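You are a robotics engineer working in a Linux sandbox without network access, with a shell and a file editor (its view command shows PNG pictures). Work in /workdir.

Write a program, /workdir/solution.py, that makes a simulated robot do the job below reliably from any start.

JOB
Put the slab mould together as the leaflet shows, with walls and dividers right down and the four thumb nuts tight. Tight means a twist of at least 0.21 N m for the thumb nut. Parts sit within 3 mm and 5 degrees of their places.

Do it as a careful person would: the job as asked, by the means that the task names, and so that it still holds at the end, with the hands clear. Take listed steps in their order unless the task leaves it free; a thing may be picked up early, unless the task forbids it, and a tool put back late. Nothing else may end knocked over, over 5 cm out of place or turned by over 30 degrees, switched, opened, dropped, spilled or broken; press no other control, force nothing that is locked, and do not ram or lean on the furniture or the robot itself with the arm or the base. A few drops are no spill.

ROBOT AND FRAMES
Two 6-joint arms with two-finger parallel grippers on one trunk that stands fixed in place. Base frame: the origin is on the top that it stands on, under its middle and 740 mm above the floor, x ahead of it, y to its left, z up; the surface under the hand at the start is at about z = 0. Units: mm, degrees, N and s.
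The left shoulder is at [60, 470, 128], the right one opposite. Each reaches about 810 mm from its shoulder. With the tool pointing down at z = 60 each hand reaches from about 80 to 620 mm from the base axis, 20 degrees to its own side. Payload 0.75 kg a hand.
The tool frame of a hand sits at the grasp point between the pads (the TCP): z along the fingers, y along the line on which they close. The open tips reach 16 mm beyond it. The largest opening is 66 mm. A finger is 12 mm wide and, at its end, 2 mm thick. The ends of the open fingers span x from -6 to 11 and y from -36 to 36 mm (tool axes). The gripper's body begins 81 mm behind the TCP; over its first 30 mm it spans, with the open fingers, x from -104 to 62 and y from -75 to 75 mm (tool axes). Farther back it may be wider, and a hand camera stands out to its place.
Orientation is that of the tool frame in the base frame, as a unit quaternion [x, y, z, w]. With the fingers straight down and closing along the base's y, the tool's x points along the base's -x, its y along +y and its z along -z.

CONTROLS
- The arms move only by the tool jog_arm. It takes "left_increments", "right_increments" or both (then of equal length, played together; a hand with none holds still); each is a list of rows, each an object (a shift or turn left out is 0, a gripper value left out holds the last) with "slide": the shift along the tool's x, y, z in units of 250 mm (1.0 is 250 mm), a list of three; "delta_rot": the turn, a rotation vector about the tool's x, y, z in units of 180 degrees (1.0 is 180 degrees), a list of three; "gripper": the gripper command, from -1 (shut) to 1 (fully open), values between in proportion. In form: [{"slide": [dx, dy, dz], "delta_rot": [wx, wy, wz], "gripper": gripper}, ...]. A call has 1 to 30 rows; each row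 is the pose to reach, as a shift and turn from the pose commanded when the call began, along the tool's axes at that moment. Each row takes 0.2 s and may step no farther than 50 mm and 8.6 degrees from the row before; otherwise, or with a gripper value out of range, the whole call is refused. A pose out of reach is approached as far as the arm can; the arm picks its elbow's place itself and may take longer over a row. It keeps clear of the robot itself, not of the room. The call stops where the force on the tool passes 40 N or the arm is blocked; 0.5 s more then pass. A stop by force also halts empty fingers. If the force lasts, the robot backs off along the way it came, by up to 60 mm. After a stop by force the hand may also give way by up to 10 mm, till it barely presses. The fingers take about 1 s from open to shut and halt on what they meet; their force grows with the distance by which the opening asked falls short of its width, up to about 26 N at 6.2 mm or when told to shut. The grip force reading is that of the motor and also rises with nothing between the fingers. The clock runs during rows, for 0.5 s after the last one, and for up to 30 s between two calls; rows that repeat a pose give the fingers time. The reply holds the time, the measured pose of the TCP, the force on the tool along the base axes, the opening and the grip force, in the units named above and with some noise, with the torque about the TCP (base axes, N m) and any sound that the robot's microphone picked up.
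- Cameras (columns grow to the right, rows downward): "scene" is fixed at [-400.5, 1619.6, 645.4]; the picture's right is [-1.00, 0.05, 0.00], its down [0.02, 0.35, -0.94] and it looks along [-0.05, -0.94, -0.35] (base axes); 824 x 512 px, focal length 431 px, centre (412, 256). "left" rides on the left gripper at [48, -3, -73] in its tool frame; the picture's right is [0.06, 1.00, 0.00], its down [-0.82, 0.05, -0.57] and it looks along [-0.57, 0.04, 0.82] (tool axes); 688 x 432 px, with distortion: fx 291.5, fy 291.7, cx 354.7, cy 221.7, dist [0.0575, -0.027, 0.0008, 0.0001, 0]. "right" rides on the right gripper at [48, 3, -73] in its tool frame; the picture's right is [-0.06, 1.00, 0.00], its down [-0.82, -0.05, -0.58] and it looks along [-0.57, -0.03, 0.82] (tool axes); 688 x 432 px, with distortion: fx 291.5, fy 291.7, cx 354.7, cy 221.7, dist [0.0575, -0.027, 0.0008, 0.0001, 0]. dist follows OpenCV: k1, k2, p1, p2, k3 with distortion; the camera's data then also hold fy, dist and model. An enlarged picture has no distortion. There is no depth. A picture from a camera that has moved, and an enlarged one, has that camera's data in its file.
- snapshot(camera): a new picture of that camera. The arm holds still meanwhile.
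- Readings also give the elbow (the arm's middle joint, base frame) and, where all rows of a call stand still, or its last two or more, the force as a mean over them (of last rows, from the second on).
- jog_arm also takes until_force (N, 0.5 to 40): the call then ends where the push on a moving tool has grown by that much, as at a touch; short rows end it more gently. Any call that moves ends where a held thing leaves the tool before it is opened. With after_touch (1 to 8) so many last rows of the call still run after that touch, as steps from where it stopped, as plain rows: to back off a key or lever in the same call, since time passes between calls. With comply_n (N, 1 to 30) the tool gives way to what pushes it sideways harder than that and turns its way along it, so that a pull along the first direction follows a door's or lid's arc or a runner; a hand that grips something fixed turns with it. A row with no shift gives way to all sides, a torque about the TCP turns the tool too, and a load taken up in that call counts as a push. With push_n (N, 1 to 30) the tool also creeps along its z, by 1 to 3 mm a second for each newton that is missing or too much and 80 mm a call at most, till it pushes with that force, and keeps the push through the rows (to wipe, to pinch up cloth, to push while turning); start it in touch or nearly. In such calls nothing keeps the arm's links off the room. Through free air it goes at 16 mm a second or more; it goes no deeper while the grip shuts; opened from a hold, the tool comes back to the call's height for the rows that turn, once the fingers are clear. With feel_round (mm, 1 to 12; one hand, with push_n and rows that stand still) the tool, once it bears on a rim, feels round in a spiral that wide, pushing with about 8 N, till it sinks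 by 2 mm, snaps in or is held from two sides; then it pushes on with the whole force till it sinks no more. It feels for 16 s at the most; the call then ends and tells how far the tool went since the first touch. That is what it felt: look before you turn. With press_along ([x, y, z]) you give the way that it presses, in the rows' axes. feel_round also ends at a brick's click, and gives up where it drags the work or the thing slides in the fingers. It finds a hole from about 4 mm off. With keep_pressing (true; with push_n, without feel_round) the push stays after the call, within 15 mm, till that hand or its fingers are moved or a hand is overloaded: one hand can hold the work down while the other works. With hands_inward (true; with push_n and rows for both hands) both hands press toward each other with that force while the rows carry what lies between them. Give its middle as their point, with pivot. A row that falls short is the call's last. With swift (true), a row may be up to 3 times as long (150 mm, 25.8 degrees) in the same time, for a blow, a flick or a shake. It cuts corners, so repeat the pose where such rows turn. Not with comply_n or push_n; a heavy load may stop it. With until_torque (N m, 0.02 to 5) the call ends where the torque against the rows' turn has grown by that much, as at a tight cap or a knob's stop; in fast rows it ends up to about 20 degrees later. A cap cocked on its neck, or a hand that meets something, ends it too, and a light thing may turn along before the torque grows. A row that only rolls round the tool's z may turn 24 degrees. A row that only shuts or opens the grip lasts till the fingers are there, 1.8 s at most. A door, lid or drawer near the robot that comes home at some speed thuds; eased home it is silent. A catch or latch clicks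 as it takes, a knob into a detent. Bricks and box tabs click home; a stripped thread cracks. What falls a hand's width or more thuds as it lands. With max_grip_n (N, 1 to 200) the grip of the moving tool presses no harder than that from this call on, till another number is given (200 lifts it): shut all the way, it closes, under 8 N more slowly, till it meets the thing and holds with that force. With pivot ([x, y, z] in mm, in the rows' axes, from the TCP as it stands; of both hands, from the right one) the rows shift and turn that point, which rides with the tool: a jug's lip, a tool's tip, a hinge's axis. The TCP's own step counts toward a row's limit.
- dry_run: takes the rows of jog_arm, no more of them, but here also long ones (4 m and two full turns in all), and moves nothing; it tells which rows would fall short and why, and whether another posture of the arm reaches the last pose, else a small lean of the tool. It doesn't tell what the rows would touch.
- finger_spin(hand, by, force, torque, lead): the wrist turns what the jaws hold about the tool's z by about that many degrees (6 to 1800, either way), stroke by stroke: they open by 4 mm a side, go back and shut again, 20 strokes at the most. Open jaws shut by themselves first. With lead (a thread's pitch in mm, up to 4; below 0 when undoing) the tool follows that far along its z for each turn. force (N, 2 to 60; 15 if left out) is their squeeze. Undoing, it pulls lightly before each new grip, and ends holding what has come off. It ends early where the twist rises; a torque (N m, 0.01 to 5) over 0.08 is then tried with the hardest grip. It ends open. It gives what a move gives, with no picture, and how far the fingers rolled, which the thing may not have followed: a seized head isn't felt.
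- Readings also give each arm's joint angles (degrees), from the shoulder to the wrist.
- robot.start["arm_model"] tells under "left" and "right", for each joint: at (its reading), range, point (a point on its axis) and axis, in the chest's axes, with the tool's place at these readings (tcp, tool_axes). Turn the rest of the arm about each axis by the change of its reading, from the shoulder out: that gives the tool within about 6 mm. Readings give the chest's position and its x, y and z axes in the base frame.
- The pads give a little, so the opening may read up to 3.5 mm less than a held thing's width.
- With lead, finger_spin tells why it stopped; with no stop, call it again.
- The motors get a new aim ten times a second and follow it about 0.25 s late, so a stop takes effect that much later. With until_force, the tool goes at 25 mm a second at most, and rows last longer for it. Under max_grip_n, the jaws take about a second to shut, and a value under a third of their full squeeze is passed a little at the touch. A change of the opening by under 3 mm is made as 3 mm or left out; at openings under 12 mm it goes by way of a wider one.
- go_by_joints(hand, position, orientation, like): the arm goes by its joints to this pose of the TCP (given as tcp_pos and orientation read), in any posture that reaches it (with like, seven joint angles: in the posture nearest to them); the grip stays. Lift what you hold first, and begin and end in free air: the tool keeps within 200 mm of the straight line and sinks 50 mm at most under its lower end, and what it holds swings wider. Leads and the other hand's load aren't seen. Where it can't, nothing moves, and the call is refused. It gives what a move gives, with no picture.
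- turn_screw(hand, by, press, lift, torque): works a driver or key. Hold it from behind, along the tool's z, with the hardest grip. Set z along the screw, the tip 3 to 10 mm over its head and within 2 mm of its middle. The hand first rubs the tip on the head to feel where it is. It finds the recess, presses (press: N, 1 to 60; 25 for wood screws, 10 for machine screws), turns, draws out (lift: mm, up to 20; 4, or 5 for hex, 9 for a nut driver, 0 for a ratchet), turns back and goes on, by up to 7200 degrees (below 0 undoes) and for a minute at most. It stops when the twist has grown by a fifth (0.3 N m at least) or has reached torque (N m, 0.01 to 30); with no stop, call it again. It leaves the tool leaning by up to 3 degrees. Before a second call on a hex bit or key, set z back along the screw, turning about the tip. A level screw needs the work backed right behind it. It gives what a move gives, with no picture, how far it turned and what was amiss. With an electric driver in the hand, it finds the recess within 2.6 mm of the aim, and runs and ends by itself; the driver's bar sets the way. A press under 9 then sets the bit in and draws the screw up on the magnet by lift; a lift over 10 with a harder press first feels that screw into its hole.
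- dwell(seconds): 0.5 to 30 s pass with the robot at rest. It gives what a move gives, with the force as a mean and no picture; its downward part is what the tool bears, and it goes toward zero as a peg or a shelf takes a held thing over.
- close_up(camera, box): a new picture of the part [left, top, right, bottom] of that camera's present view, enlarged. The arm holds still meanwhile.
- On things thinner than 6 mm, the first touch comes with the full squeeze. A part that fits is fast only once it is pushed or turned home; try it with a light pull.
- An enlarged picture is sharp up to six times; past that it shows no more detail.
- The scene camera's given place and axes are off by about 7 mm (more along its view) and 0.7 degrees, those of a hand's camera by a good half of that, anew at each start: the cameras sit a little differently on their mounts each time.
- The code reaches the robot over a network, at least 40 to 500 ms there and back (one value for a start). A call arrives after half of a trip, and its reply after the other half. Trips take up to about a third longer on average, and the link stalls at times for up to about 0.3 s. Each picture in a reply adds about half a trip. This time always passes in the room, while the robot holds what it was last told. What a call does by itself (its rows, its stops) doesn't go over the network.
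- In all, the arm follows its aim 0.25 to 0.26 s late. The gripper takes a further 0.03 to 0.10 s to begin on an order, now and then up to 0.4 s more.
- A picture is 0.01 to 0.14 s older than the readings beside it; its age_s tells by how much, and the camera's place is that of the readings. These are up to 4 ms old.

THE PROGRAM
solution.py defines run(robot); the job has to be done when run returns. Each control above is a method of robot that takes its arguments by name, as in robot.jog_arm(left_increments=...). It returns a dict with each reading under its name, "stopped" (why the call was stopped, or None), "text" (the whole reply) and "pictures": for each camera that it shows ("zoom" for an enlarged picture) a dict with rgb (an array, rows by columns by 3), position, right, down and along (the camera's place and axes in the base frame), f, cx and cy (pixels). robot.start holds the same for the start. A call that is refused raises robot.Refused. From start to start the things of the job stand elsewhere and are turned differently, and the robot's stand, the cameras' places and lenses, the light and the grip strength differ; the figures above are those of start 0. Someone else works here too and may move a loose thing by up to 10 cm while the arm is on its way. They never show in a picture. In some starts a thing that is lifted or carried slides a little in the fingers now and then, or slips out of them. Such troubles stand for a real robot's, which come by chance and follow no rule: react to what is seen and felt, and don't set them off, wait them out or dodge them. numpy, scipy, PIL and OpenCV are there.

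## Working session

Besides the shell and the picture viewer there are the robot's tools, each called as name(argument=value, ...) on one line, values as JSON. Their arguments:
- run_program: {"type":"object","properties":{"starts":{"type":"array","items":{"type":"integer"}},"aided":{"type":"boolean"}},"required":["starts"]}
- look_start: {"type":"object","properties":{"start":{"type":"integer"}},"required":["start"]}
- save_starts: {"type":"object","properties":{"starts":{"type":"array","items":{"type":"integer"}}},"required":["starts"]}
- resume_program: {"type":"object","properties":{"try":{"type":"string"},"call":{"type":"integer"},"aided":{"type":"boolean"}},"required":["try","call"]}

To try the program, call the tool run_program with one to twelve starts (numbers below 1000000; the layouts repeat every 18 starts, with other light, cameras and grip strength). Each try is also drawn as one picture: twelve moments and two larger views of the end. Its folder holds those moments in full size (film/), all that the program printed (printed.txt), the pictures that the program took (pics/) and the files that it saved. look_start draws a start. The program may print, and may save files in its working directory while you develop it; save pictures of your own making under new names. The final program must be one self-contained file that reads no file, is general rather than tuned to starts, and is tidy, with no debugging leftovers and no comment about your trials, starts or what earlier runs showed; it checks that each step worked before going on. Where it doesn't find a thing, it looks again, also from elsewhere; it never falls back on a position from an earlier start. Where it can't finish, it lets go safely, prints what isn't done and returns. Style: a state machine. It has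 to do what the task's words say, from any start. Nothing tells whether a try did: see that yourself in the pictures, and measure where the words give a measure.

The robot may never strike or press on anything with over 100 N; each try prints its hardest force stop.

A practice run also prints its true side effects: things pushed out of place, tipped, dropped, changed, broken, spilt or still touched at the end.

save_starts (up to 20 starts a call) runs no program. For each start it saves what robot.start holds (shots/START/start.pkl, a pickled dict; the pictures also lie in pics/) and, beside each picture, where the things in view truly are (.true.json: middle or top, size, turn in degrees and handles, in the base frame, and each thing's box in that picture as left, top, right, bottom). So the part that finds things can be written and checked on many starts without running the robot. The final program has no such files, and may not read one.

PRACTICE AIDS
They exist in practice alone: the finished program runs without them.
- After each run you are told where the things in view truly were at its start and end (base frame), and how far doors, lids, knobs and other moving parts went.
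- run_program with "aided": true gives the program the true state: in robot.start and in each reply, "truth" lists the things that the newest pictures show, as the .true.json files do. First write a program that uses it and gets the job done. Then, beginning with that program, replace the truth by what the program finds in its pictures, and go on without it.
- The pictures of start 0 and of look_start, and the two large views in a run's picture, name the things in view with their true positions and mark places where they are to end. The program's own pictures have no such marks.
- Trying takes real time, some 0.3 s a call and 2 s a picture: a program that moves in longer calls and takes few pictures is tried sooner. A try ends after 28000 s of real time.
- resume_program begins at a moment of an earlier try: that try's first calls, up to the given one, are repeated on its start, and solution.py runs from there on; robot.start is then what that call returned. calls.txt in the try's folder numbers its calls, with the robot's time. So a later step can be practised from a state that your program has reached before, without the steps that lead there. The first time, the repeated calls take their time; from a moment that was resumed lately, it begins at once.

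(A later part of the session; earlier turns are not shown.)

```bash
cd /workdir && ls && wc -l src/*.py && cat src/a_head.py src/b_shapes.py
```

```text
build.sh
dev
mont.py
pics
runs
shots
solution.py
src
start0
tab.py
v
   97 src/a_head.py
  137 src/b_shapes.py
  246 src/c_vision.py
  351 src/d_arm.py
  156 src/e_survey.py
   92 src/f_room.py
  117 src/g_cell.py
  213 src/h_mould.py
  131 src/i_place.py
  157 src/k_job.py
 1697 total
"""Puts the slab mould together: side walls, end walls, long dividers, short dividers, nuts.

Every part is located by fitting its outline to the hand cameras' pictures. While one hand
sets a part in, the other one watches and tells how far the part is from its place.
Lengths are in mm, angles in degrees; a pose is a 4 x 4 matrix.
"""
import itertools
from collections import Counter
from dataclasses import dataclass
from operator import itemgetter

import cv2
import numpy as np

cv2.setNumThreads(1)

# ---------------------------------------------------------------------------- poses

X, Y, Z = np.eye(3)
DEG = np.pi / 180
inv = np.linalg.inv
norm = np.linalg.norm
first = itemgetter(0)


def unit(v):
    v = np.asarray(v, float)
    return v / np.maximum(norm(v, axis=-1, keepdims=True), 1e-12)


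def rot(vector):
    """The rotation matrix of a rotation vector."""
    return cv2.Rodrigues(np.asarray(vector, float) * DEG)[0]


def rotvec(matrix):
    """The rotation vector of a rotation matrix or a pose."""
    r = matrix[:3, :3]
    if np.trace(r) > 2.9999:
        return np.array([r[2, 1] - r[1, 2], r[0, 2] - r[2, 0], r[1, 0] - r[0, 1]]) / 2 / DEG
    return cv2.Rodrigues(np.ascontiguousarray(r))[0].ravel() / DEG


def quat_matrix(quaternion):
    x, y, z, w = unit(quaternion)
    return rot(unit([x, y, z]) * 2 * np.arctan2(norm([x, y, z]), w) / DEG)


def pose(position=(0, 0, 0), rotation=None):
    result = np.eye(4)
    result[:3, 3] = position
    if rotation is not None:
        result[:3, :3] = rotation
    return result


def apply(frame, points):
    return np.asarray(points, float) @ frame[:3, :3].T + frame[:3, 3]


def nudged(frame, step):
    """The pose shifted by step[:3] and turned about its own origin by step[3:] (base axes)."""
    return pose(frame[:3, 3] + step[:3], rot(step[3:]) @ frame[:3, :3])


def difference(frame, origin):
    """The step that nudges origin onto frame."""
    return np.r_[frame[:3, 3] - origin[:3, 3], rotvec(frame[:3, :3] @ origin[:3, :3].T)]


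def raised(frame, height):
    return pose(Z * height) @ frame


def at_height(frame, height):
    return raised(frame, height - frame[2, 3])


def heading(vector):
    return np.arctan2(vector[1], vector[0]) / DEG


def wrap(angle, period=360):
    return (angle + period / 2) % period - period / 2


def angle_between(a, b):
    return np.arccos(np.clip(unit(a) @ unit(b), -1, 1)) / DEG


def flat_pose(x, y, z, yaw):
    return pose((x, y, z), rot(Z * yaw))


def hand_axes(yaw, pitch=0.0):
    """Fingers down and the camera facing along yaw; pitch swings the fingers that way."""
    return rot(Z * yaw) @ rot(-Y * pitch) @ np.diag([-1.0, 1.0, -1.0])


# ---------------------------------------------------------------------------- the parts

class Shape:
    """Points along the edges of a solid, and boxes that tell what the solid hides."""

    def __init__(self, name, size, bevel=0.0):
        self.name, self.size, self.bevel = name, np.array(size, float), bevel
        self.rows = np.zeros((0, 16))
        self.boxes = np.zeros((0, 2, 3))

    def _add(self, points, tangents, faces, widths, radius):
        count = len(points)
        columns = [points, tangents, *faces, widths, [radius], np.arange(count)[:, None] - count // 2]
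        rows = np.hstack([np.broadcast_to(c, (count, np.shape(c)[-1])) for c in columns])
        self.rows = np.vstack([self.rows, rows])

    def edge(self, a, b, faces, widths, radius=None):
        """A straight edge between two faces, given by their normals and widths."""
        a, b = np.array(a, float), np.array(b, float)
        half = max(int(norm(b - a) / 2 - 1.2), 0)
        points = (a + b) / 2 + np.arange(-half, half + 1)[:, None] * unit(b - a)
        if radius is None:
            radius = self.bevel
            points = points - radius * (faces[0] + faces[1]) / (1 + faces[0] @ faces[1])
        self._add(points, unit(b - a), faces, widths, radius)

    def rod(self, x, y, low, high, radius):
        """The two flanks of an upright cylinder."""
        for a, b in ((low, high), (high, low)):
            self.edge((x, y, a), (x, y, b), (0 * Z, 0 * Z), (99, 99), radius)

    def rim(self, centre, radius, face, widths, hole=False):
        """A circular edge of a level face."""
        angles = np.linspace(0, 2 * np.pi, int(2 * np.pi * radius), endpoint=False)
        out = np.c_[np.cos(angles), np.sin(angles), 0 * angles]
        self._add(centre + radius * out, np.cross(Z, out), (face, -out if hole else out), widths, 0)

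    def prism(self, outline, axes, low, high):
        """An anticlockwise outline in the first two axes, drawn out along the third."""
        corners = np.array(outline, float) @ np.array(axes[:2])
        along, depth = axes[2], high - low
        sides = np.roll(corners, -1, 0) - corners
        normals, lengths = unit(np.cross(sides, along)), norm(sides, axis=1)
        for i, corner in enumerate(corners):
            for level, face in ((low, -along), (high, along)):
                start = corner + level * along
                self.edge(start, start + sides[i], (normals[i], face), (depth, abs(normals[i]) @ self.size))
            if np.cross(sides[i - 1], sides[i]) @ along > 0:
                self.edge(corner + low * along, corner + high * along,
                          (normals[i - 1], normals[i]), (lengths[i - 1], lengths[i]))

    def corners(self, margin=0.0):
        return np.array(list(itertools.product((-1, 1), repeat=3))) * (self.size / 2 + margin)

    def box(self, low, high):
        self.boxes = np.vstack([self.boxes, np.sort([low, high], axis=0)[None]])


def notched_plate(name, size, notches, depth, facing, chamfer=0.0):
    """A plate with notches (middle, width) cut into its side that faces along `facing`."""
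    shape = Shape(name, size, bevel=0.5)
    axes = (X, facing, np.cross(X, facing))
    a, b, c = (abs(axis) @ shape.size / 2 for axis in axes)
    cuts = [a] + [m + s * w / 2 for m, w in sorted(notches, reverse=True) for s in (1, -1)] + [-a]
    outline = [(-a, chamfer - b), (chamfer - a, -b), (a - chamfer, -b), (a, chamfer - b)]
    for right, left in zip(cuts[::2], cuts[1::2]):
        outline += [(right, b - depth)] if right < a else []
        outline += [(right, b - chamfer), (right - chamfer, b), (left + chamfer, b), (left, b - chamfer)]
        outline += [(left, b - depth)] if left > -a else []
        shape.box(np.dot((left, -b, -c), axes), np.dot((right, b, c), axes))
    shape.box(np.dot((-a, -b, -c), axes), np.dot((a, b - depth, c), axes))
    shape.prism(list(dict.fromkeys(outline)), axes, -c, c)
    return shape


FLOOR, WALL_TOP, STUD_TOP = 20.0, 70.0, 82.0
STUDS = [np.array([x, y, STUD_TOP]) for x in (-119.4, 119.4) for y in (-75.7, 75.7)]


def base_shape():
    shape = Shape("base", (280, 190, FLOOR), bevel=1.5)
    shape.prism([(-140, -95), (140, -95), (140, 95), (-140, 95)], (X, Y, Z), 0, FLOOR)
    shape.box((-140, -95, 0), (140, 95, FLOOR))
    for x, y, top in STUDS:
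        shape.rod(x, y, FLOOR, top - 2, 3.0)
        shape.rim((x, y, top), 2.0, Z, (4, 2))
        shape.box((x - 2, y - 2, FLOOR), (x + 2, y + 2, top - 1))
    return shape


BASE = base_shape()
SIDE_WALL = notched_plate("side wall", (256.4, 16, 50), [(-103.7, 13.4), (-33, 5.4), (33, 5.4), (103.7, 13.4)], 4, Y)
END_WALL = notched_plate("end wall", (142, 12, 50), [(-23, 5.4), (23, 5.4)], 4, Y)
LONG_DIVIDER = notched_plate("long divider", (202, 4, 62), [(-33, 5.4), (33, 5.4)], 31.4, Z, chamfer=2)
SHORT_DIVIDER = notched_plate("short divider", (142, 4, 62), [(-23, 5.4), (23, 5.4)], 31.4, -Z, chamfer=2)
for hole_x in (-119.4, 119.4):
    SIDE_WALL.rim((hole_x, 0, 25), 3.7, Z, (5, 50), hole=True)


def nut_shape():
    """A thumb nut, boss down."""
    shape = Shape("thumb nut", (28, 28, 18))
    for radius, low, high, widths in ((13.7, -2, 9, (10, 11)), (9.5, -9, -2, (5, 7))):
        shape.rod(0, 0, low - 2, high + 2, radius)
        shape.rim((0, 0, low), radius, -Z, widths)
        for angle in (22.5, 45, 67.5):
            x, y = radius * np.cos(angle * DEG), radius * np.sin(angle * DEG)
            shape.box((-x, -y, low), (x, y, high))
    shape.rim((0, 0, 9), 13.7, Z, (10, 11))
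    return shape


NUT = nut_shape()
PLATES = (SIDE_WALL, END_WALL, LONG_DIVIDER, SHORT_DIVIDER)


def finger_shape(opening):
    """The outlines of the two fingers as their own camera sees them, in the tool frame."""
    shape = Shape("fingers", (1, 1, 1))
    for side in (1, -1):
        far, tip, near, back, root = ((x, side * (opening / 2 + y), z) for x, y, z in FINGER)
        for a, b in ((far, tip), (tip, near), (back, root)):
            shape.edge(a, b, (0 * Z, 0 * Z), (99, 99), 0)
    return shape


FINGER = ((-21.65, 5.5, -40), (-1.75, -0.07, 15), (8.35, -0.07, 15), (8.35, 1.67, 15), (16.45, 19.1, -25))


class Body:
    """Shapes that move as one: parts holds each shape with its pose in the body's frame."""

    def __init__(self, frame, *shapes):
        self.pose = self.seat = frame
        self.parts = [(shape, np.eye(4)) for shape in shapes]
```

```bash
cd /workdir && cat src/c_vision.py
```

```text
# ---------------------------------------------------------------------------- pictures

class View:
    """A picture with its lens and the pose of its camera."""

    def __init__(self, picture, frame):
        self.pose = frame
        self.image = cv2.GaussianBlur(np.asarray(picture["rgb"], np.float32), (0, 0), 0.6)
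        self.size = np.array(self.image.shape[1::-1])
        self.focal = np.array([picture["f"], picture.get("fy", picture["f"])], float)
        self.centre = np.array([picture["cx"], picture["cy"]], float) - 0.5
        self.lens = np.array(picture.get("dist", np.zeros(5)), float)
        self.blind = np.zeros(self.image.shape[:2], np.uint8)

    def project(self, points):
        local = (np.atleast_2d(points) - self.pose[:3, 3]) @ self.pose[:3, :3]
        x, y = (local[:, :2] / np.maximum(local[:, 2:], 1.0)).T
        k1, k2, p1, p2, k3 = self.lens
        r2 = np.minimum(x * x + y * y, 2.5)
        gain = 1 + r2 * (k1 + r2 * (k2 + r2 * k3)) + 2 * (p1 * y + p2 * x) * (r2 < 2.5)
        return np.c_[x * gain + p2 * r2, y * gain + p1 * r2] * self.focal + self.centre

    def rays(self, pixels):
        plain = ((np.atleast_2d(pixels) - self.centre) / self.focal)[:, None]
        plain = cv2.undistortPoints(plain, np.eye(3), self.lens)[:, 0]
        return unit(np.c_[plain, np.ones(len(plain))] @ self.pose[:3, :3].T)

    def on_level(self, pixels, height):
        rays = self.rays(pixels)
        return self.pose[:3, 3] + rays * (height - self.pose[2, 3]) / np.minimum(rays[:, 2:], -1e-3)

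    def span(self, point, length):
        """How many pixels a length near a point covers."""
        return length * self.focal[0] / norm(point - self.pose[:3, 3])

    def shows(self, pixels, margin=3):
        inside = np.all((pixels >= margin) & (pixels < self.size - margin), axis=1)
        u, v = np.clip(pixels, 0, self.size - 1).astype(int).T
        return inside & (self.blind[v, u] == 0)

    def colours(self, pixels):
        return cv2.remap(self.image, pixels.astype(np.float32), None, cv2.INTER_LINEAR,
                         borderMode=cv2.BORDER_REPLICATE)


def hidden(points, eye, bodies):
    """Which points have one of the bodies between them and the eye."""
    result = np.zeros(len(points), bool)
    for body in bodies:
        for shape, place in body.parts:
            back = inv(body.pose @ place)
            start = apply(back, points)
            way = apply(back, eye) - start + 1e-9
            inset = 0.15 + 0.45 * shape.bevel
            boxes = shape.boxes + np.array([[inset], [-inset]])
            enter, leave = 0.0, 1.0
            for k in range(3):
                a, b = ((boxes[:, side, k, None] - start[:, k]) / way[:, k] for side in (0, 1))
                enter, leave = np.maximum(enter, np.minimum(a, b)), np.minimum(leave, np.maximum(a, b))
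            result |= (enter < leave).any(axis=0)
    return result


def contour(view, shape, frame, spacing):
    """Points on the edges of a shape that face the camera, with tangents and spread in pixels."""
    rows = shape.rows
    sight = apply(inv(frame), view.pose[:3, 3]) - rows[:, :3]
    distance = norm(sight, axis=1)
    sight /= distance[:, None]
    scale = view.focal[0] / distance
    across = np.sqrt(np.maximum(1 - np.sum(sight * rows[:, 3:6], axis=1) ** 2, 1e-4))
    stride = 2 ** np.round(np.log2(np.maximum(spacing / (scale * across), 1)))
    facing = np.c_[np.sum(sight * rows[:, 6:9], axis=1), np.sum(sight * rows[:, 9:12], axis=1)]
    keep = (rows[:, 15] % stride == 0) & (facing.max(axis=1) >= 0) & (across > 0.2)
    keep &= (facing.min(axis=1) <= 0) | (np.sum(rows[:, 6:9] * rows[:, 9:12], axis=1) < 0.5)
    rows, sight, facing, scale = rows[keep], sight[keep], facing[keep], (scale / across)[keep]
    ridge = unit(rows[:, 6:9] + rows[:, 9:12])
    out = unit(np.cross(rows[:, 3:6], sight))
    out[np.sum(out * ridge, axis=1) < 0] *= -1
    crease = facing.min(axis=1) > 0
    out[crease] = ridge[crease]
    slimmest = np.where(facing > 0, facing * rows[:, 12:14], 99).min(axis=1) * scale
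    spread = 0.5 + np.where(slimmest < 3.5, 0.5 * slimmest, 0) + crease * (0.2 + 0.4 * rows[:, 14] * scale)
    return apply(frame, rows[:, :3] + out * rows[:, 14:15]), rows[:, 3:6] @ frame[:3, :3].T, spread


class Trace:
    """The visible edges of a body in a view, and the picture's contrast to both sides of them."""

    def __init__(self, view, body, scene, reach, spacing):
        self.view, self.body, self.reach = view, body, reach
        found = [contour(view, shape, body.pose @ place, spacing) for shape, place in body.parts]
        points, tangents, spread = (np.concatenate(column) for column in zip(*found))
        pixels = view.project(points)
        keep = np.flatnonzero(view.shows(pixels))
        keep = keep[~hidden(points[keep], view.pose[:3, 3], scene)]
        self.points, self.pixels, self.spread, self.count = points[keep], pixels[keep], spread[keep], len(keep)
        if not self.count:
            return
        slopes = np.stack([view.project(self.points + 0.01 * axis) - self.pixels for axis in (X, Y, Z)], 2) * 100
        along = unit(np.einsum("nij,nj->ni", slopes, tangents[keep]))
        self.normals = along[:, ::-1] * (1, -1)
        self.pull = np.einsum("ni,nij->nj", self.normals, slopes)
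        line = self.pixels[:, None] + np.arange(-reach - 1, reach + 2)[:, None] * self.normals[:, None]
        strips = [view.colours(line + s * along[:, None]) for s in (-1.5, 0, 1.5)]
        profile = sum(strips) / 3
        across = norm(profile[:, 2:] - profile[:, :-2], axis=2) / 2
        slant = norm(strips[2] - strips[0], axis=2)[:, 1:-1] / 3
        self.contrast = across
        self.strength = np.maximum(across - 1.5 * slant, 0) / np.sqrt(profile[:, 1:-1].mean(axis=2) / 128 + 0.1)

    def jacobian(self, things):
        """How far each point moves across its edge when these bodies or views are nudged."""
        blocks = []
        for thing in things:
            sign = (thing is self.body) - (thing is self.view)
            blocks.append(sign * np.c_[self.pull, np.cross(self.points - thing.pose[:3, 3], self.pull) * DEG])
        return np.hstack(blocks)

    def peaks(self):
        """Per point and step across the edge: where exactly a contrast peaks, and its worth (0 to 1)."""
        before, here, after = self.contrast[:, :-2], self.contrast[:, 1:-1], self.contrast[:, 2:]
        shift = np.clip((before - after) / np.minimum(2 * (before - 2 * here + after), -1e-6), -0.5, 0.5)
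        strength = self.strength[:, 1:-1]
        worth = strength ** 2 / (strength ** 2 + 25) * ((here >= before) & (here > after) & (strength > 2))
        return np.arange(1 - self.reach, self.reach) + shift, worth

    def support(self):
        """The share of the points that have an edge of the picture right beside them."""
        if not self.count:
            return 0.0
        offsets, worth = self.peaks()
        return float(np.mean(((abs(offsets) < 0.6 + self.spread[:, None]) & (worth > 0.25)).any(axis=1)))


def spread_of(frame, shift, turn, about=None, axes=np.eye(3)):
    """Covariance of a pose that may be shifted along, and turned about, these axes by these deviations."""
    lever = np.kron(np.eye(2), axes)
    if about is not None:
        lever[:3, 3:] = np.cross(axes.T, frame[:3, 3] - about).T * DEG
    return lever @ np.diag(np.r_[shift * np.ones(3), turn * np.ones(3)] ** 2 + 1e-6) @ lever.T


def standing(frame, shift, turn):
    """Covariance of a thing that stands on the table."""
    return spread_of(frame, (shift, shift, 1.0), (0.3, 0.3, turn))


class Fit:
    """Moves the free bodies and views ({thing: covariance}) till the edges match the pictures.

    A thing is expected where it is, unless `expected` names another pose for it.
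    """

    def __init__(self, views, bodies, free, blockers=(), expected=None):
        self.views, self.bodies, self.scene = views, bodies, [*bodies, *blockers]
        self.things = list(free)
        self.expected = [(expected or {}).get(thing, thing.pose) for thing in self.things]
        self.prior = np.zeros((6 * len(free), 6 * len(free)))
        for i, covariance in enumerate(free.values()):
            self.prior[6 * i:6 * i + 6, 6 * i:6 * i + 6] = covariance
        self.covariance = self.prior

    def _traces(self, reach, spacing):
        traces = [Trace(view, body, self.scene, reach, spacing) for view in self.views for body in self.bodies
                  if view in self.things or body in self.things]
        return [trace for trace in traces if trace.count]

    def _strayed(self):
        return np.concatenate([difference(t.pose, e) for t, e in zip(self.things, self.expected)])

    def _nudge(self, step):
        for thing, part in zip(self.things, step.reshape(-1, 6)):
            thing.pose = nudged(thing.pose, part)

    def search(self, reach, count=400):
        """Looks for the best match within reach (pixels) with a swarm of guesses that cools down."""
        reach = int(reach)
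        traces = self._traces(reach, 10)
        if not traces:
            return self
        random = np.random.default_rng(reach)
        slopes = np.vstack([trace.jacobian(self.things) for trace in traces])
        worth = np.vstack([trace.peaks()[1] for trace in traces]).astype(np.float32)
        stiffness, strayed = inv(self.prior), self._strayed()
        leverage = np.sum(slopes @ inv(slopes.T @ slopes / 25 + stiffness) * slopes, axis=1) ** 0.5 + 1e-9
        chosen = random.choice(len(slopes), min(len(slopes), 400), replace=False, p=leverage / leverage.sum())
        slopes, worth = slopes[chosen], np.pad(worth[chosen], ((0, 0), (1, 1)))
        steps = np.arange(worth.shape[1])
        first = np.arange(len(slopes)) * len(steps)

        def scatter(pixels):
            shape = np.linalg.cholesky(inv(slopes.T @ slopes / len(slopes) / pixels ** 2 + stiffness))
            return random.normal(size=(count, len(shape))) @ shape.T

        guesses = scatter(reach / 3)
        guesses[0] = 0
        for blur in np.geomspace(max(reach / 6, 1.5), 1.2, 5):
            table = worth.copy()
            for k in range(1, int(2 * blur) + 1):
                faded = worth * np.float32(np.exp(-0.5 * (k / blur) ** 2))
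                np.maximum(table[:, k:], faded[:, :-k], out=table[:, k:])
                np.maximum(table[:, :-k], faded[:, k:], out=table[:, :-k])
            for _ in range(4):
                columns = np.clip(guesses @ slopes.T + reach + 0.5, 0, steps[-1]).astype(int)
                away = guesses + strayed
                score = 80 * table.take(first + columns).mean(axis=1) - 0.5 * np.sum(away @ stiffness * away, axis=1)
                best = guesses[np.argsort(-score)[:count // 10]]
                guesses = np.tile(best, (10, 1)) + scatter(blur / 2) * random.uniform(0.3, 1.3, (count, 1))
                guesses[:len(best)] = best
        self._nudge(best[0])
        return self

    def refine(self, gates=(3.0, 1.5, 1.0)):
        """Least squares on the nearest edges, with a gate (pixels) that narrows."""
        stiffness = inv(self.prior)
        for gate in gates:
            traces = self._traces(int(2 * gate + 3), 6)
            if not traces:
                break
            slopes = np.vstack([trace.jacobian(self.things) for trace in traces])
            offsets, worth = (np.vstack(column) for column in zip(*[trace.peaks() for trace in traces]))
            contrast = np.vstack([trace.contrast[:, 1:-1] for trace in traces])
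            spread = np.concatenate([trace.spread for trace in traces])
            step, strayed, each = np.zeros(len(stiffness)), self._strayed(), np.arange(len(slopes))
            for _ in range(4):
                miss = (offsets - (slopes @ step)[:, None]) / (gate + spread[:, None] - 0.5)
                match = worth * np.exp(-0.5 * miss ** 2)
                pick = (match * np.sqrt(contrast)).argmax(axis=1)
                weighted = slopes.T * (match[each, pick] / (2 * spread) ** 2)
                self.covariance = inv(weighted @ slopes + stiffness)
                step = self.covariance @ (weighted @ offsets[each, pick] - stiffness @ strayed)
            self._nudge(step)
        return self

    def run(self, reach):
        if reach > 16:
            self.search(reach)
        return self.search(min(reach, max(reach / 3, 12))).refine()

    def support(self, *bodies, least=15):
        """The share of the bodies' visible edges that the pictures confirm."""
        traces = [Trace(view, body, self.scene, 4, 6) for view in self.views for body in bodies]
        return sum(t.support() * t.count for t in traces) / max(sum(t.count for t in traces), least)
```

```bash
cd /workdir && cat src/d_arm.py
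```

```text
# ---------------------------------------------------------------------------- the arms

FULL_OPENING = 66.0
JOINT_PLAY = np.array([0.28, 1.45, 0.95, 0.32, 0.55, 0.38])
PINCH = np.array([2.5, 0.0, 8.0])
HAND_BALLS = np.array([
    (0, 0, -5, 24), (0, 30, -45, 32), (0, -30, -45, 32), (0, 42, -98, 38), (0, -42, -98, 38),
    (45, 0, -88, 27), (-42, 0, -105, 36), (-76, 0, -108, 34), (0, 0, -145, 45), (0, 0, -200, 45)], float)


class Trouble(Exception):
    """A step did not work."""


class Lost(Trouble):
    """The pictures do not show a thing where it should be."""


class Slipped(Trouble):
    """A part has left the fingers."""


@dataclass
class Load:
    """A part in a hand, with its pose in the tool frame."""
    shape: Shape
    grip: np.ndarray


def turn_y(angle):
    c, s = np.cos(angle * DEG), np.sin(angle * DEG)
    return np.array([[c, 0, s], [0, 1, 0], [-s, 0, c]])


def turn_z(angle):
    c, s = np.cos(angle * DEG), np.sin(angle * DEG)
    return np.array([[c, -s, 0], [s, c, 0], [0, 0, 1]])


class Linkage:
    """An arm's geometry, and the errors by which its hand lies off its joint readings."""

    # Joint offsets, shift of the foot, sag of three joints, shift and tilt of the tool.
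    ERROR_SPREAD = np.array([1, .5, .4, 2.5, 1.3, 2.5, 3.5, 3.5, 1.2, .4, .4, .2, .4, .4, .6, .2, .2])

    def __init__(self, model, chest):
        used = [0, 1, 3, 4, 5, 6]
        points = np.array(model["point"])[used]
        self.limits = np.array(model["range"])[used]
        self.mirror = np.sign(model["axis"][0][2])
        self.shoulder = points[1] + np.round(chest)
        upper = points[2] - points[1]
        self.upper, self.fore = norm(upper), norm(points[4] - points[2])
        self.hand = norm(model["tcp"] - points[4])
        self.crank = angle_between(upper, Z) * np.sign(upper @ np.cross(model["axis"][1], Z)) - model["at"][1]
        self.errors = np.zeros(len(self.ERROR_SPREAD))

    def elbow(self, q):
        return self.shoulder + self.upper * (turn_z(self.mirror * q[0]) @ turn_y(q[1] + self.crank))[:, 2]

    def forward(self, q):
        """The tool pose that the robot reads at these joint angles."""
        fore = turn_z(self.mirror * q[0]) @ turn_y(q[1] + q[2])
        tool = fore @ turn_z(self.mirror * q[3]) @ turn_y(q[4]) @ turn_z(self.mirror * q[5])
        return pose(self.elbow(q) + self.fore * fore[:, 2] + self.hand * tool[:, 2], tool)

    def wrist(self, frame):
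        return frame[:3, 3] - self.hand * frame[:3, 2]

    def stretch(self, frame):
        """How far the wrist is from being out of reach."""
        return self.upper + self.fore - norm(self.wrist(frame) - self.shoulder)

    def backward(self, frame):
        way = self.wrist(frame) - self.shoulder
        cosine = (way @ way - self.upper ** 2 - self.fore ** 2) / (2 * self.upper * self.fore)
        bend = np.arccos(np.clip(cosine, -1, 1))
        lean = angle_between(way, Z) - np.arctan2(self.fore * np.sin(bend), self.upper + self.fore * np.cos(bend)) / DEG
        r = (turn_z(heading(way)) @ turn_y(lean + bend / DEG)).T @ frame[:3, :3]
        return np.array([self.mirror * heading(way), lean - self.crank, bend / DEG + self.crank,
                         self.mirror * heading(r[:, 2]), angle_between(r[:, 2], Z),
                         self.mirror * heading(r[2] * (-1, 1, 0))])

    def _bent(self, q, errors):
        slopes = np.sin(np.array([q[1] + self.crank, q[1] + q[2], q[1] + q[2] + q[4]]) * DEG)
        levers = np.cumsum((slopes * (self.upper, self.fore, self.hand))[::-1])[::-1] / 400
        result = errors[:6].copy()
        result[[1, 2, 4]] += errors[9:12] * levers
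        return result

    def true_pose(self, q, errors=None):
        errors = self.errors if errors is None else errors
        tool = pose(errors[12:15], rot([*errors[15:17], 0]))
        return pose(errors[6:9]) @ self.forward(q + self._bent(q, errors)) @ tool

    def joints(self, frame):
        """The joint readings at which the hand truly has this pose."""
        tool = pose(self.errors[12:15], rot([*self.errors[15:17], 0]))
        q = self.backward(pose(-self.errors[6:9]) @ frame @ inv(tool))
        return q - self._bent(q, self.errors)

    def allows(self, q, margin=4):
        inside = np.all((q > self.limits[:, 0] + margin) & (q < self.limits[:, 1] - margin))
        return inside and q[2] > self.crank + 6 + margin and q[4] > 8 + margin

    def strain(self, frame):
        """0 for a comfortable pose, more near the arm's limits, infinite beyond them."""
        if self.stretch(frame) < 3:
            return np.inf
        q = self.joints(frame)
        if not self.allows(q, 7):
            return np.inf
        excess = [(45 - q[2]) / 8, (35 - q[4]) / 12, (q[4] - 110) / 8, (abs(q[5]) - 150) / 12, (q[2] - 140) / 12]
        return float(np.sum(np.maximum(excess, 0) ** 2))

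    def balls(self, frame):
        """Balls (x, y, z, radius) that fill the hand and the forearm."""
        wrist, elbow = self.wrist(frame), self.elbow(self.backward(frame))
        forearm = wrist + np.linspace(0.15, 1, 6)[:, None] * (elbow - wrist)
        return np.vstack([np.c_[apply(frame, HAND_BALLS[:, :3]), HAND_BALLS[:, 3]], np.c_[forearm, np.full(6, 42)]])

    def route(self, start, goal):
        """Poses along the straight way of the joints, eased in and out."""
        a, b = self.joints(start), self.joints(goal)
        way = difference(goal, start)
        count = int(max(norm(way[:3]) / 32, norm(way[3:]) / 6, abs(b - a).max() / 12)) + 2
        share = np.linspace(0, 1, count + 1)[1:]
        return [self.true_pose(a + t * (b - a)) for t in share - 0.05 * np.sin(2 * np.pi * share)]


class Arm:
    """One arm: moves to true poses in spite of its joints' friction, and takes pictures."""

    def __init__(self, robot, side):
        self.robot, self.side, self.partner = robot, side, None
        self.links = Linkage(robot.start["arm_model"][side], robot.start["chest position"])
        self.read(robot.start)
        self.aim = self.q.copy()
        self.rest_lag = np.zeros(6)
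        picture = robot.start["pictures"][side]
        axes = np.array([picture["right"], picture["down"], picture["along"]]).T
        self.eye = inv(self.links.forward(self.q)) @ pose(picture["position"], rot(rotvec(axes)))
        self.nominal_eye, self.lens = self.eye, View(picture, self.eye)
        self.sign = np.sign(self.links.shoulder[1])
        self.park = pose((290, self.sign * 350, 230), hand_axes(-self.sign * 30))
        self.load = None

    def take(self, reply):
        self.read(reply)
        self.partner.read(reply)

    def read(self, reply):
        side = self.side
        self.q = self.links.backward(pose(reply[side + "_tcp_pos"], quat_matrix(reply[side + "_orientation"])))
        self.force = np.array(reply[side + "_contact_force"])
        self.torque = np.array(reply[side + "_wrist_torque"])
        self.opening = reply[side + "_gripper_width"]

    @property
    def pose(self):
        return self.links.true_pose(self.q)

    def resume(self, reply):
        """Takes over after the robot has changed the commanded pose by itself."""
        self.take(reply)
        self.rest_lag = np.array([0, -0.3, 0, 0, 0, 0.0])
        self.aim = self.q + self.rest_lag

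    def play(self, aims, opening=None, **options):
        """Commands these joint angles row by row; tells whether all rows were played."""
        while len(aims):
            start = inv(self.links.forward(self.aim))
            rows, last = [], np.eye(4)
            while len(aims) and len(rows) < 30:
                reached, relative = aims[0], start @ self.links.forward(aims[0])
                step = inv(last) @ relative
                excess = max(norm(step[:3, 3]) / 46, norm(rotvec(step)) / 8.3)
                if excess > 1:
                    reached = self.aim + (reached - self.aim) / (int(excess) + 1.5)
                    relative = start @ self.links.forward(reached)
                else:
                    aims = aims[1:]
                rows.append({"slide": (relative[:3, 3] / 250).tolist(), "delta_rot": (rotvec(relative) / 180).tolist()})
                if opening is not None:
                    rows[-1]["gripper"] = 2 * min(opening / FULL_OPENING, 1) - 1
                self.aim, last = reached, relative
                if norm(rotvec(relative)) > 160:
                    break
            reply = self.robot.jog_arm(**{self.side + "_increments": rows}, **options)
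            self.take(reply)
            if reply["stopped"] or "out of reach" in reply["text"]:
                self.resume(reply)
                if "left the tool" in reply["text"]:
                    raise Slipped("a part slipped out of the fingers")
                return False
        return True

    def follow(self, poses, opening=None, free=True, **options):
        """Moves through true poses; each joint's aim leads by what its friction holds it back."""
        path = np.array([self.q] + [self.links.joints(frame) for frame in poses])
        lag, anchor, aims = self.aim - self.q, self.q.copy(), []
        way = np.zeros(6)
        for q in path[1:]:
            turning = abs(q - anchor) > 0.04
            way = np.where(turning, np.sign(q - anchor), way)
            anchor = np.where(turning, q, anchor)
            aims.append(q + np.where(way == 0, lag, self.rest_lag + way * JOINT_PLAY / 2))
        before = self.q
        arrived = self.play(aims, opening, **options)
        if free:
            if not arrived:
                raise Trouble(f"the {self.side} arm was stopped on its way")
            lag = self.aim - self.q
            sliding = (way != 0) & (abs(self.q - before) > 0.5)
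            self.rest_lag += sliding * (lag - way * JOINT_PLAY / 2 - self.rest_lag) / 2
        return arrived

    def line(self, *goals, step=12.0, opening=None, free=True, **options):
        """Straight moves through the goals."""
        start, poses = self.pose, []
        for goal in goals:
            if not self.links.allows(self.links.joints(goal), 1):
                raise Trouble(f"a pose is out of the {self.side} arm's reach")
            way = difference(goal, start)
            count = int(max(norm(way[:3]) / step, norm(way[3:]) / min(step / 2, 6))) + 1
            poses += [nudged(start, way * (i + 1) / count) for i in range(count)]
            start = goal
        return self.follow(poses, opening, free, **options)

    def swung(self, shift, yaw, point):
        """The hand's pose when the wrist alone shifts a point sideways and turns it about the vertical."""
        frame = self.pose
        wrist = self.links.wrist(frame)
        lever = point - wrist
        miss = np.asarray(shift)[:2] - np.cross(Z * yaw * DEG, lever)[:2]
        turn = rot([-miss[1] / lever[2] / DEG, miss[0] / lever[2] / DEG, yaw])
        return pose(wrist - turn @ wrist, turn) @ frame

    def slopes(self, point):
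        """How a tool point shifts, and the hand turns about the vertical, per degree of each joint."""
        frames = [self.links.true_pose(self.q + 0.1 * step) @ pose(point) for step in np.eye(6)]
        return 10 * np.array([difference(frame, self.pose @ pose(point))[[0, 1, 2, 5]] for frame in frames]).T

    def steer(self, goal, point, lever, tries=10):
        """Lines a tool point up so that dip() brings it to the goal, and with it the ends of a lever.

        Small steps only make a joint stick and jump, so each correction takes a run-up from one side.
        """
        joints, run_up = [0, 1, 4, 5], np.array([0.4, 0, 0.9, 0.8])
        lag, landings = (self.rest_lag + JOINT_PLAY / 3)[joints], np.ones(4)
        scale = np.array([1, 1, 1, lever * DEG])
        for attempt in range(tries):
            slopes = self.slopes(point)[:, joints] * scale[:, None]
            way = difference(goal @ pose(point), self.pose @ pose(point))[[0, 1, 2, 5]] * scale
            step = np.linalg.solve(slopes, way) * (run_up > 0)
            moving = norm(slopes, axis=0) * abs(step) > 0.3 + 0.04 * attempt
            if not moving.any():
                break
            aims = np.tile(self.aim, (4, 1))
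            aims[:, joints] = np.where(moving, self.q[joints] + step + lag, self.aim[joints])
            aims[:, joints] -= np.outer((1, 1, 0.4, 0), run_up * moving)
            self.play(list(aims))
            landings += moving
            lag += moving * ((self.aim - self.q)[joints] - lag) / (landings - 0.5)

    def before_dip(self, goal, point, height):
        """The pose from which the shoulder alone lowers a tool point by this height onto the goal."""
        q = self.links.joints(goal)
        radius = norm(apply(goal, point)[:2] - self.links.shoulder[:2])
        return self.links.true_pose(q - np.eye(6)[1] * height / radius / DEG)

    def dip(self, goal, point):
        """Lowers a tool point to the goal's level by the shoulder, which moves smoothly while the rest stays put."""
        depth = apply(self.pose, point)[2] - apply(goal, point)[2]
        end = self.aim.copy()
        end[1] = self.q[1] - depth / self.slopes(point)[2, 1] + self.rest_lag[1] + JOINT_PLAY[1] / 2
        self.play(list(np.linspace(self.aim, end, 4 + int(abs(depth) / 2))[1:]))

    def wiggle(self, point, radius, lever):
        """Circles a point by the wrist alone and keeps up the push; the ends of a lever get their own turn."""
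        turns = np.linspace(0, 4 * np.pi, 17)[1:]
        poses = [self.swung(radius * min(t / 5, 1) * np.array([np.cos(t), np.sin(t)]),
                            0.6 * radius / lever / DEG * np.sin(1.5 * t), point) for t in turns]
        self.follow([*poses, self.pose], free=False)

    def relax(self):
        """Takes the strain off the joints, so that the hand neither creeps on nor leans on anything."""
        self.play([self.q + self.rest_lag])

    def grip(self, opening):
        self.play([self.aim, self.aim], opening)

    def rest(self, seconds):
        self.take(self.robot.dwell(seconds=seconds))

    def finger_cover(self, view):
        """The part of one of this hand's pictures that its own fingers cover."""
        cover = np.zeros_like(view.blind)
        corners = [(-27, 7, -55), *FINGER[1:4], (18, 22, -32), (24, 24, -44), (24, 60, -44), (10, 60, -70)]
        for side in (1, -1):
            points = np.array([(x, side * (self.opening / 2 + y), z) for x, y, z in corners])
            cv2.fillPoly(cover, [view.project(apply(view.pose @ inv(self.eye), points)).astype(np.int32)], 1)
        return cv2.dilate(cover, np.ones((9, 9), np.uint8))

    def lens_at(self, frame):
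        """What the camera would take in with the hand at this pose."""
        self.lens.pose = frame @ self.eye
        self.lens.blind = self.finger_cover(self.lens)
        return self.lens

    def look(self, points=None, most=5.0):
        """A picture, enlarged to hold just these points if any are given."""
        box = None
        if points is not None:
            pixels = self.lens_at(self.pose).project(points)
            low, high, size = np.maximum(pixels.min(0), 0), np.minimum(pixels.max(0), self.lens.size), self.lens.size
            zoom = min(most, *(size / np.maximum(high - low + 16, 1)))
            if zoom > 1.15:
                corner = np.clip((low + high - size / zoom) / 2, 0, size - size / zoom)
                box = [int(v) for v in (*corner, *(corner + size / zoom))]
        reply = self.robot.close_up(camera=self.side, box=box) if box else self.robot.snapshot(camera=self.side)
        view = View(next(iter(reply["pictures"].values())), self.pose @ self.eye)
        view.blind = self.finger_cover(view)
        return view

    def viewpoint(self, target, yaw, elevation, distance, off_axis=20):
        """The pose from which the camera sees the target that far from its axis, clear of the fingers."""
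        sight = self.eye[:3, :3] @ rot(X * off_axis) @ Z
        axes = hand_axes(yaw, 90 - elevation - angle_between(sight, Z))
        return pose(target - axes @ (distance * sight + self.eye[:3, 3]), axes)

    def balls(self, frame, load=None):
        """Balls (x, y, z, radius) that fill the arm and what it carries."""
        load = load or self.load
        if load is None:
            return self.links.balls(frame)
        x, _, z = load.shape.size / 2
        rim = [(u, 0, v) for u in np.linspace(-x, x, 7) for v in (-z, z)]
        return np.vstack([self.links.balls(frame), np.c_[apply(frame @ load.grip, rim), np.full(len(rim), 8)]])

    def blocker(self, frame):
        """The hand as something that hides things from the other camera."""
        shape = Shape("hand", (1, 1, 1))
        half = self.opening / 2
        for side in (1, -1):
            for x0, x1, wide, z0, z1 in ((-7, 12, 8, 17, 2), (-15, 16, 17, 2, -20), (-27, 24, 32, -20, -81)):
                shape.box((x0, side * (half - 1), z0), (x1, side * (half + wide), z1))
        shape.box((-104, -75, -81), (62, 75, -240))
        return Body(frame, shape)
```

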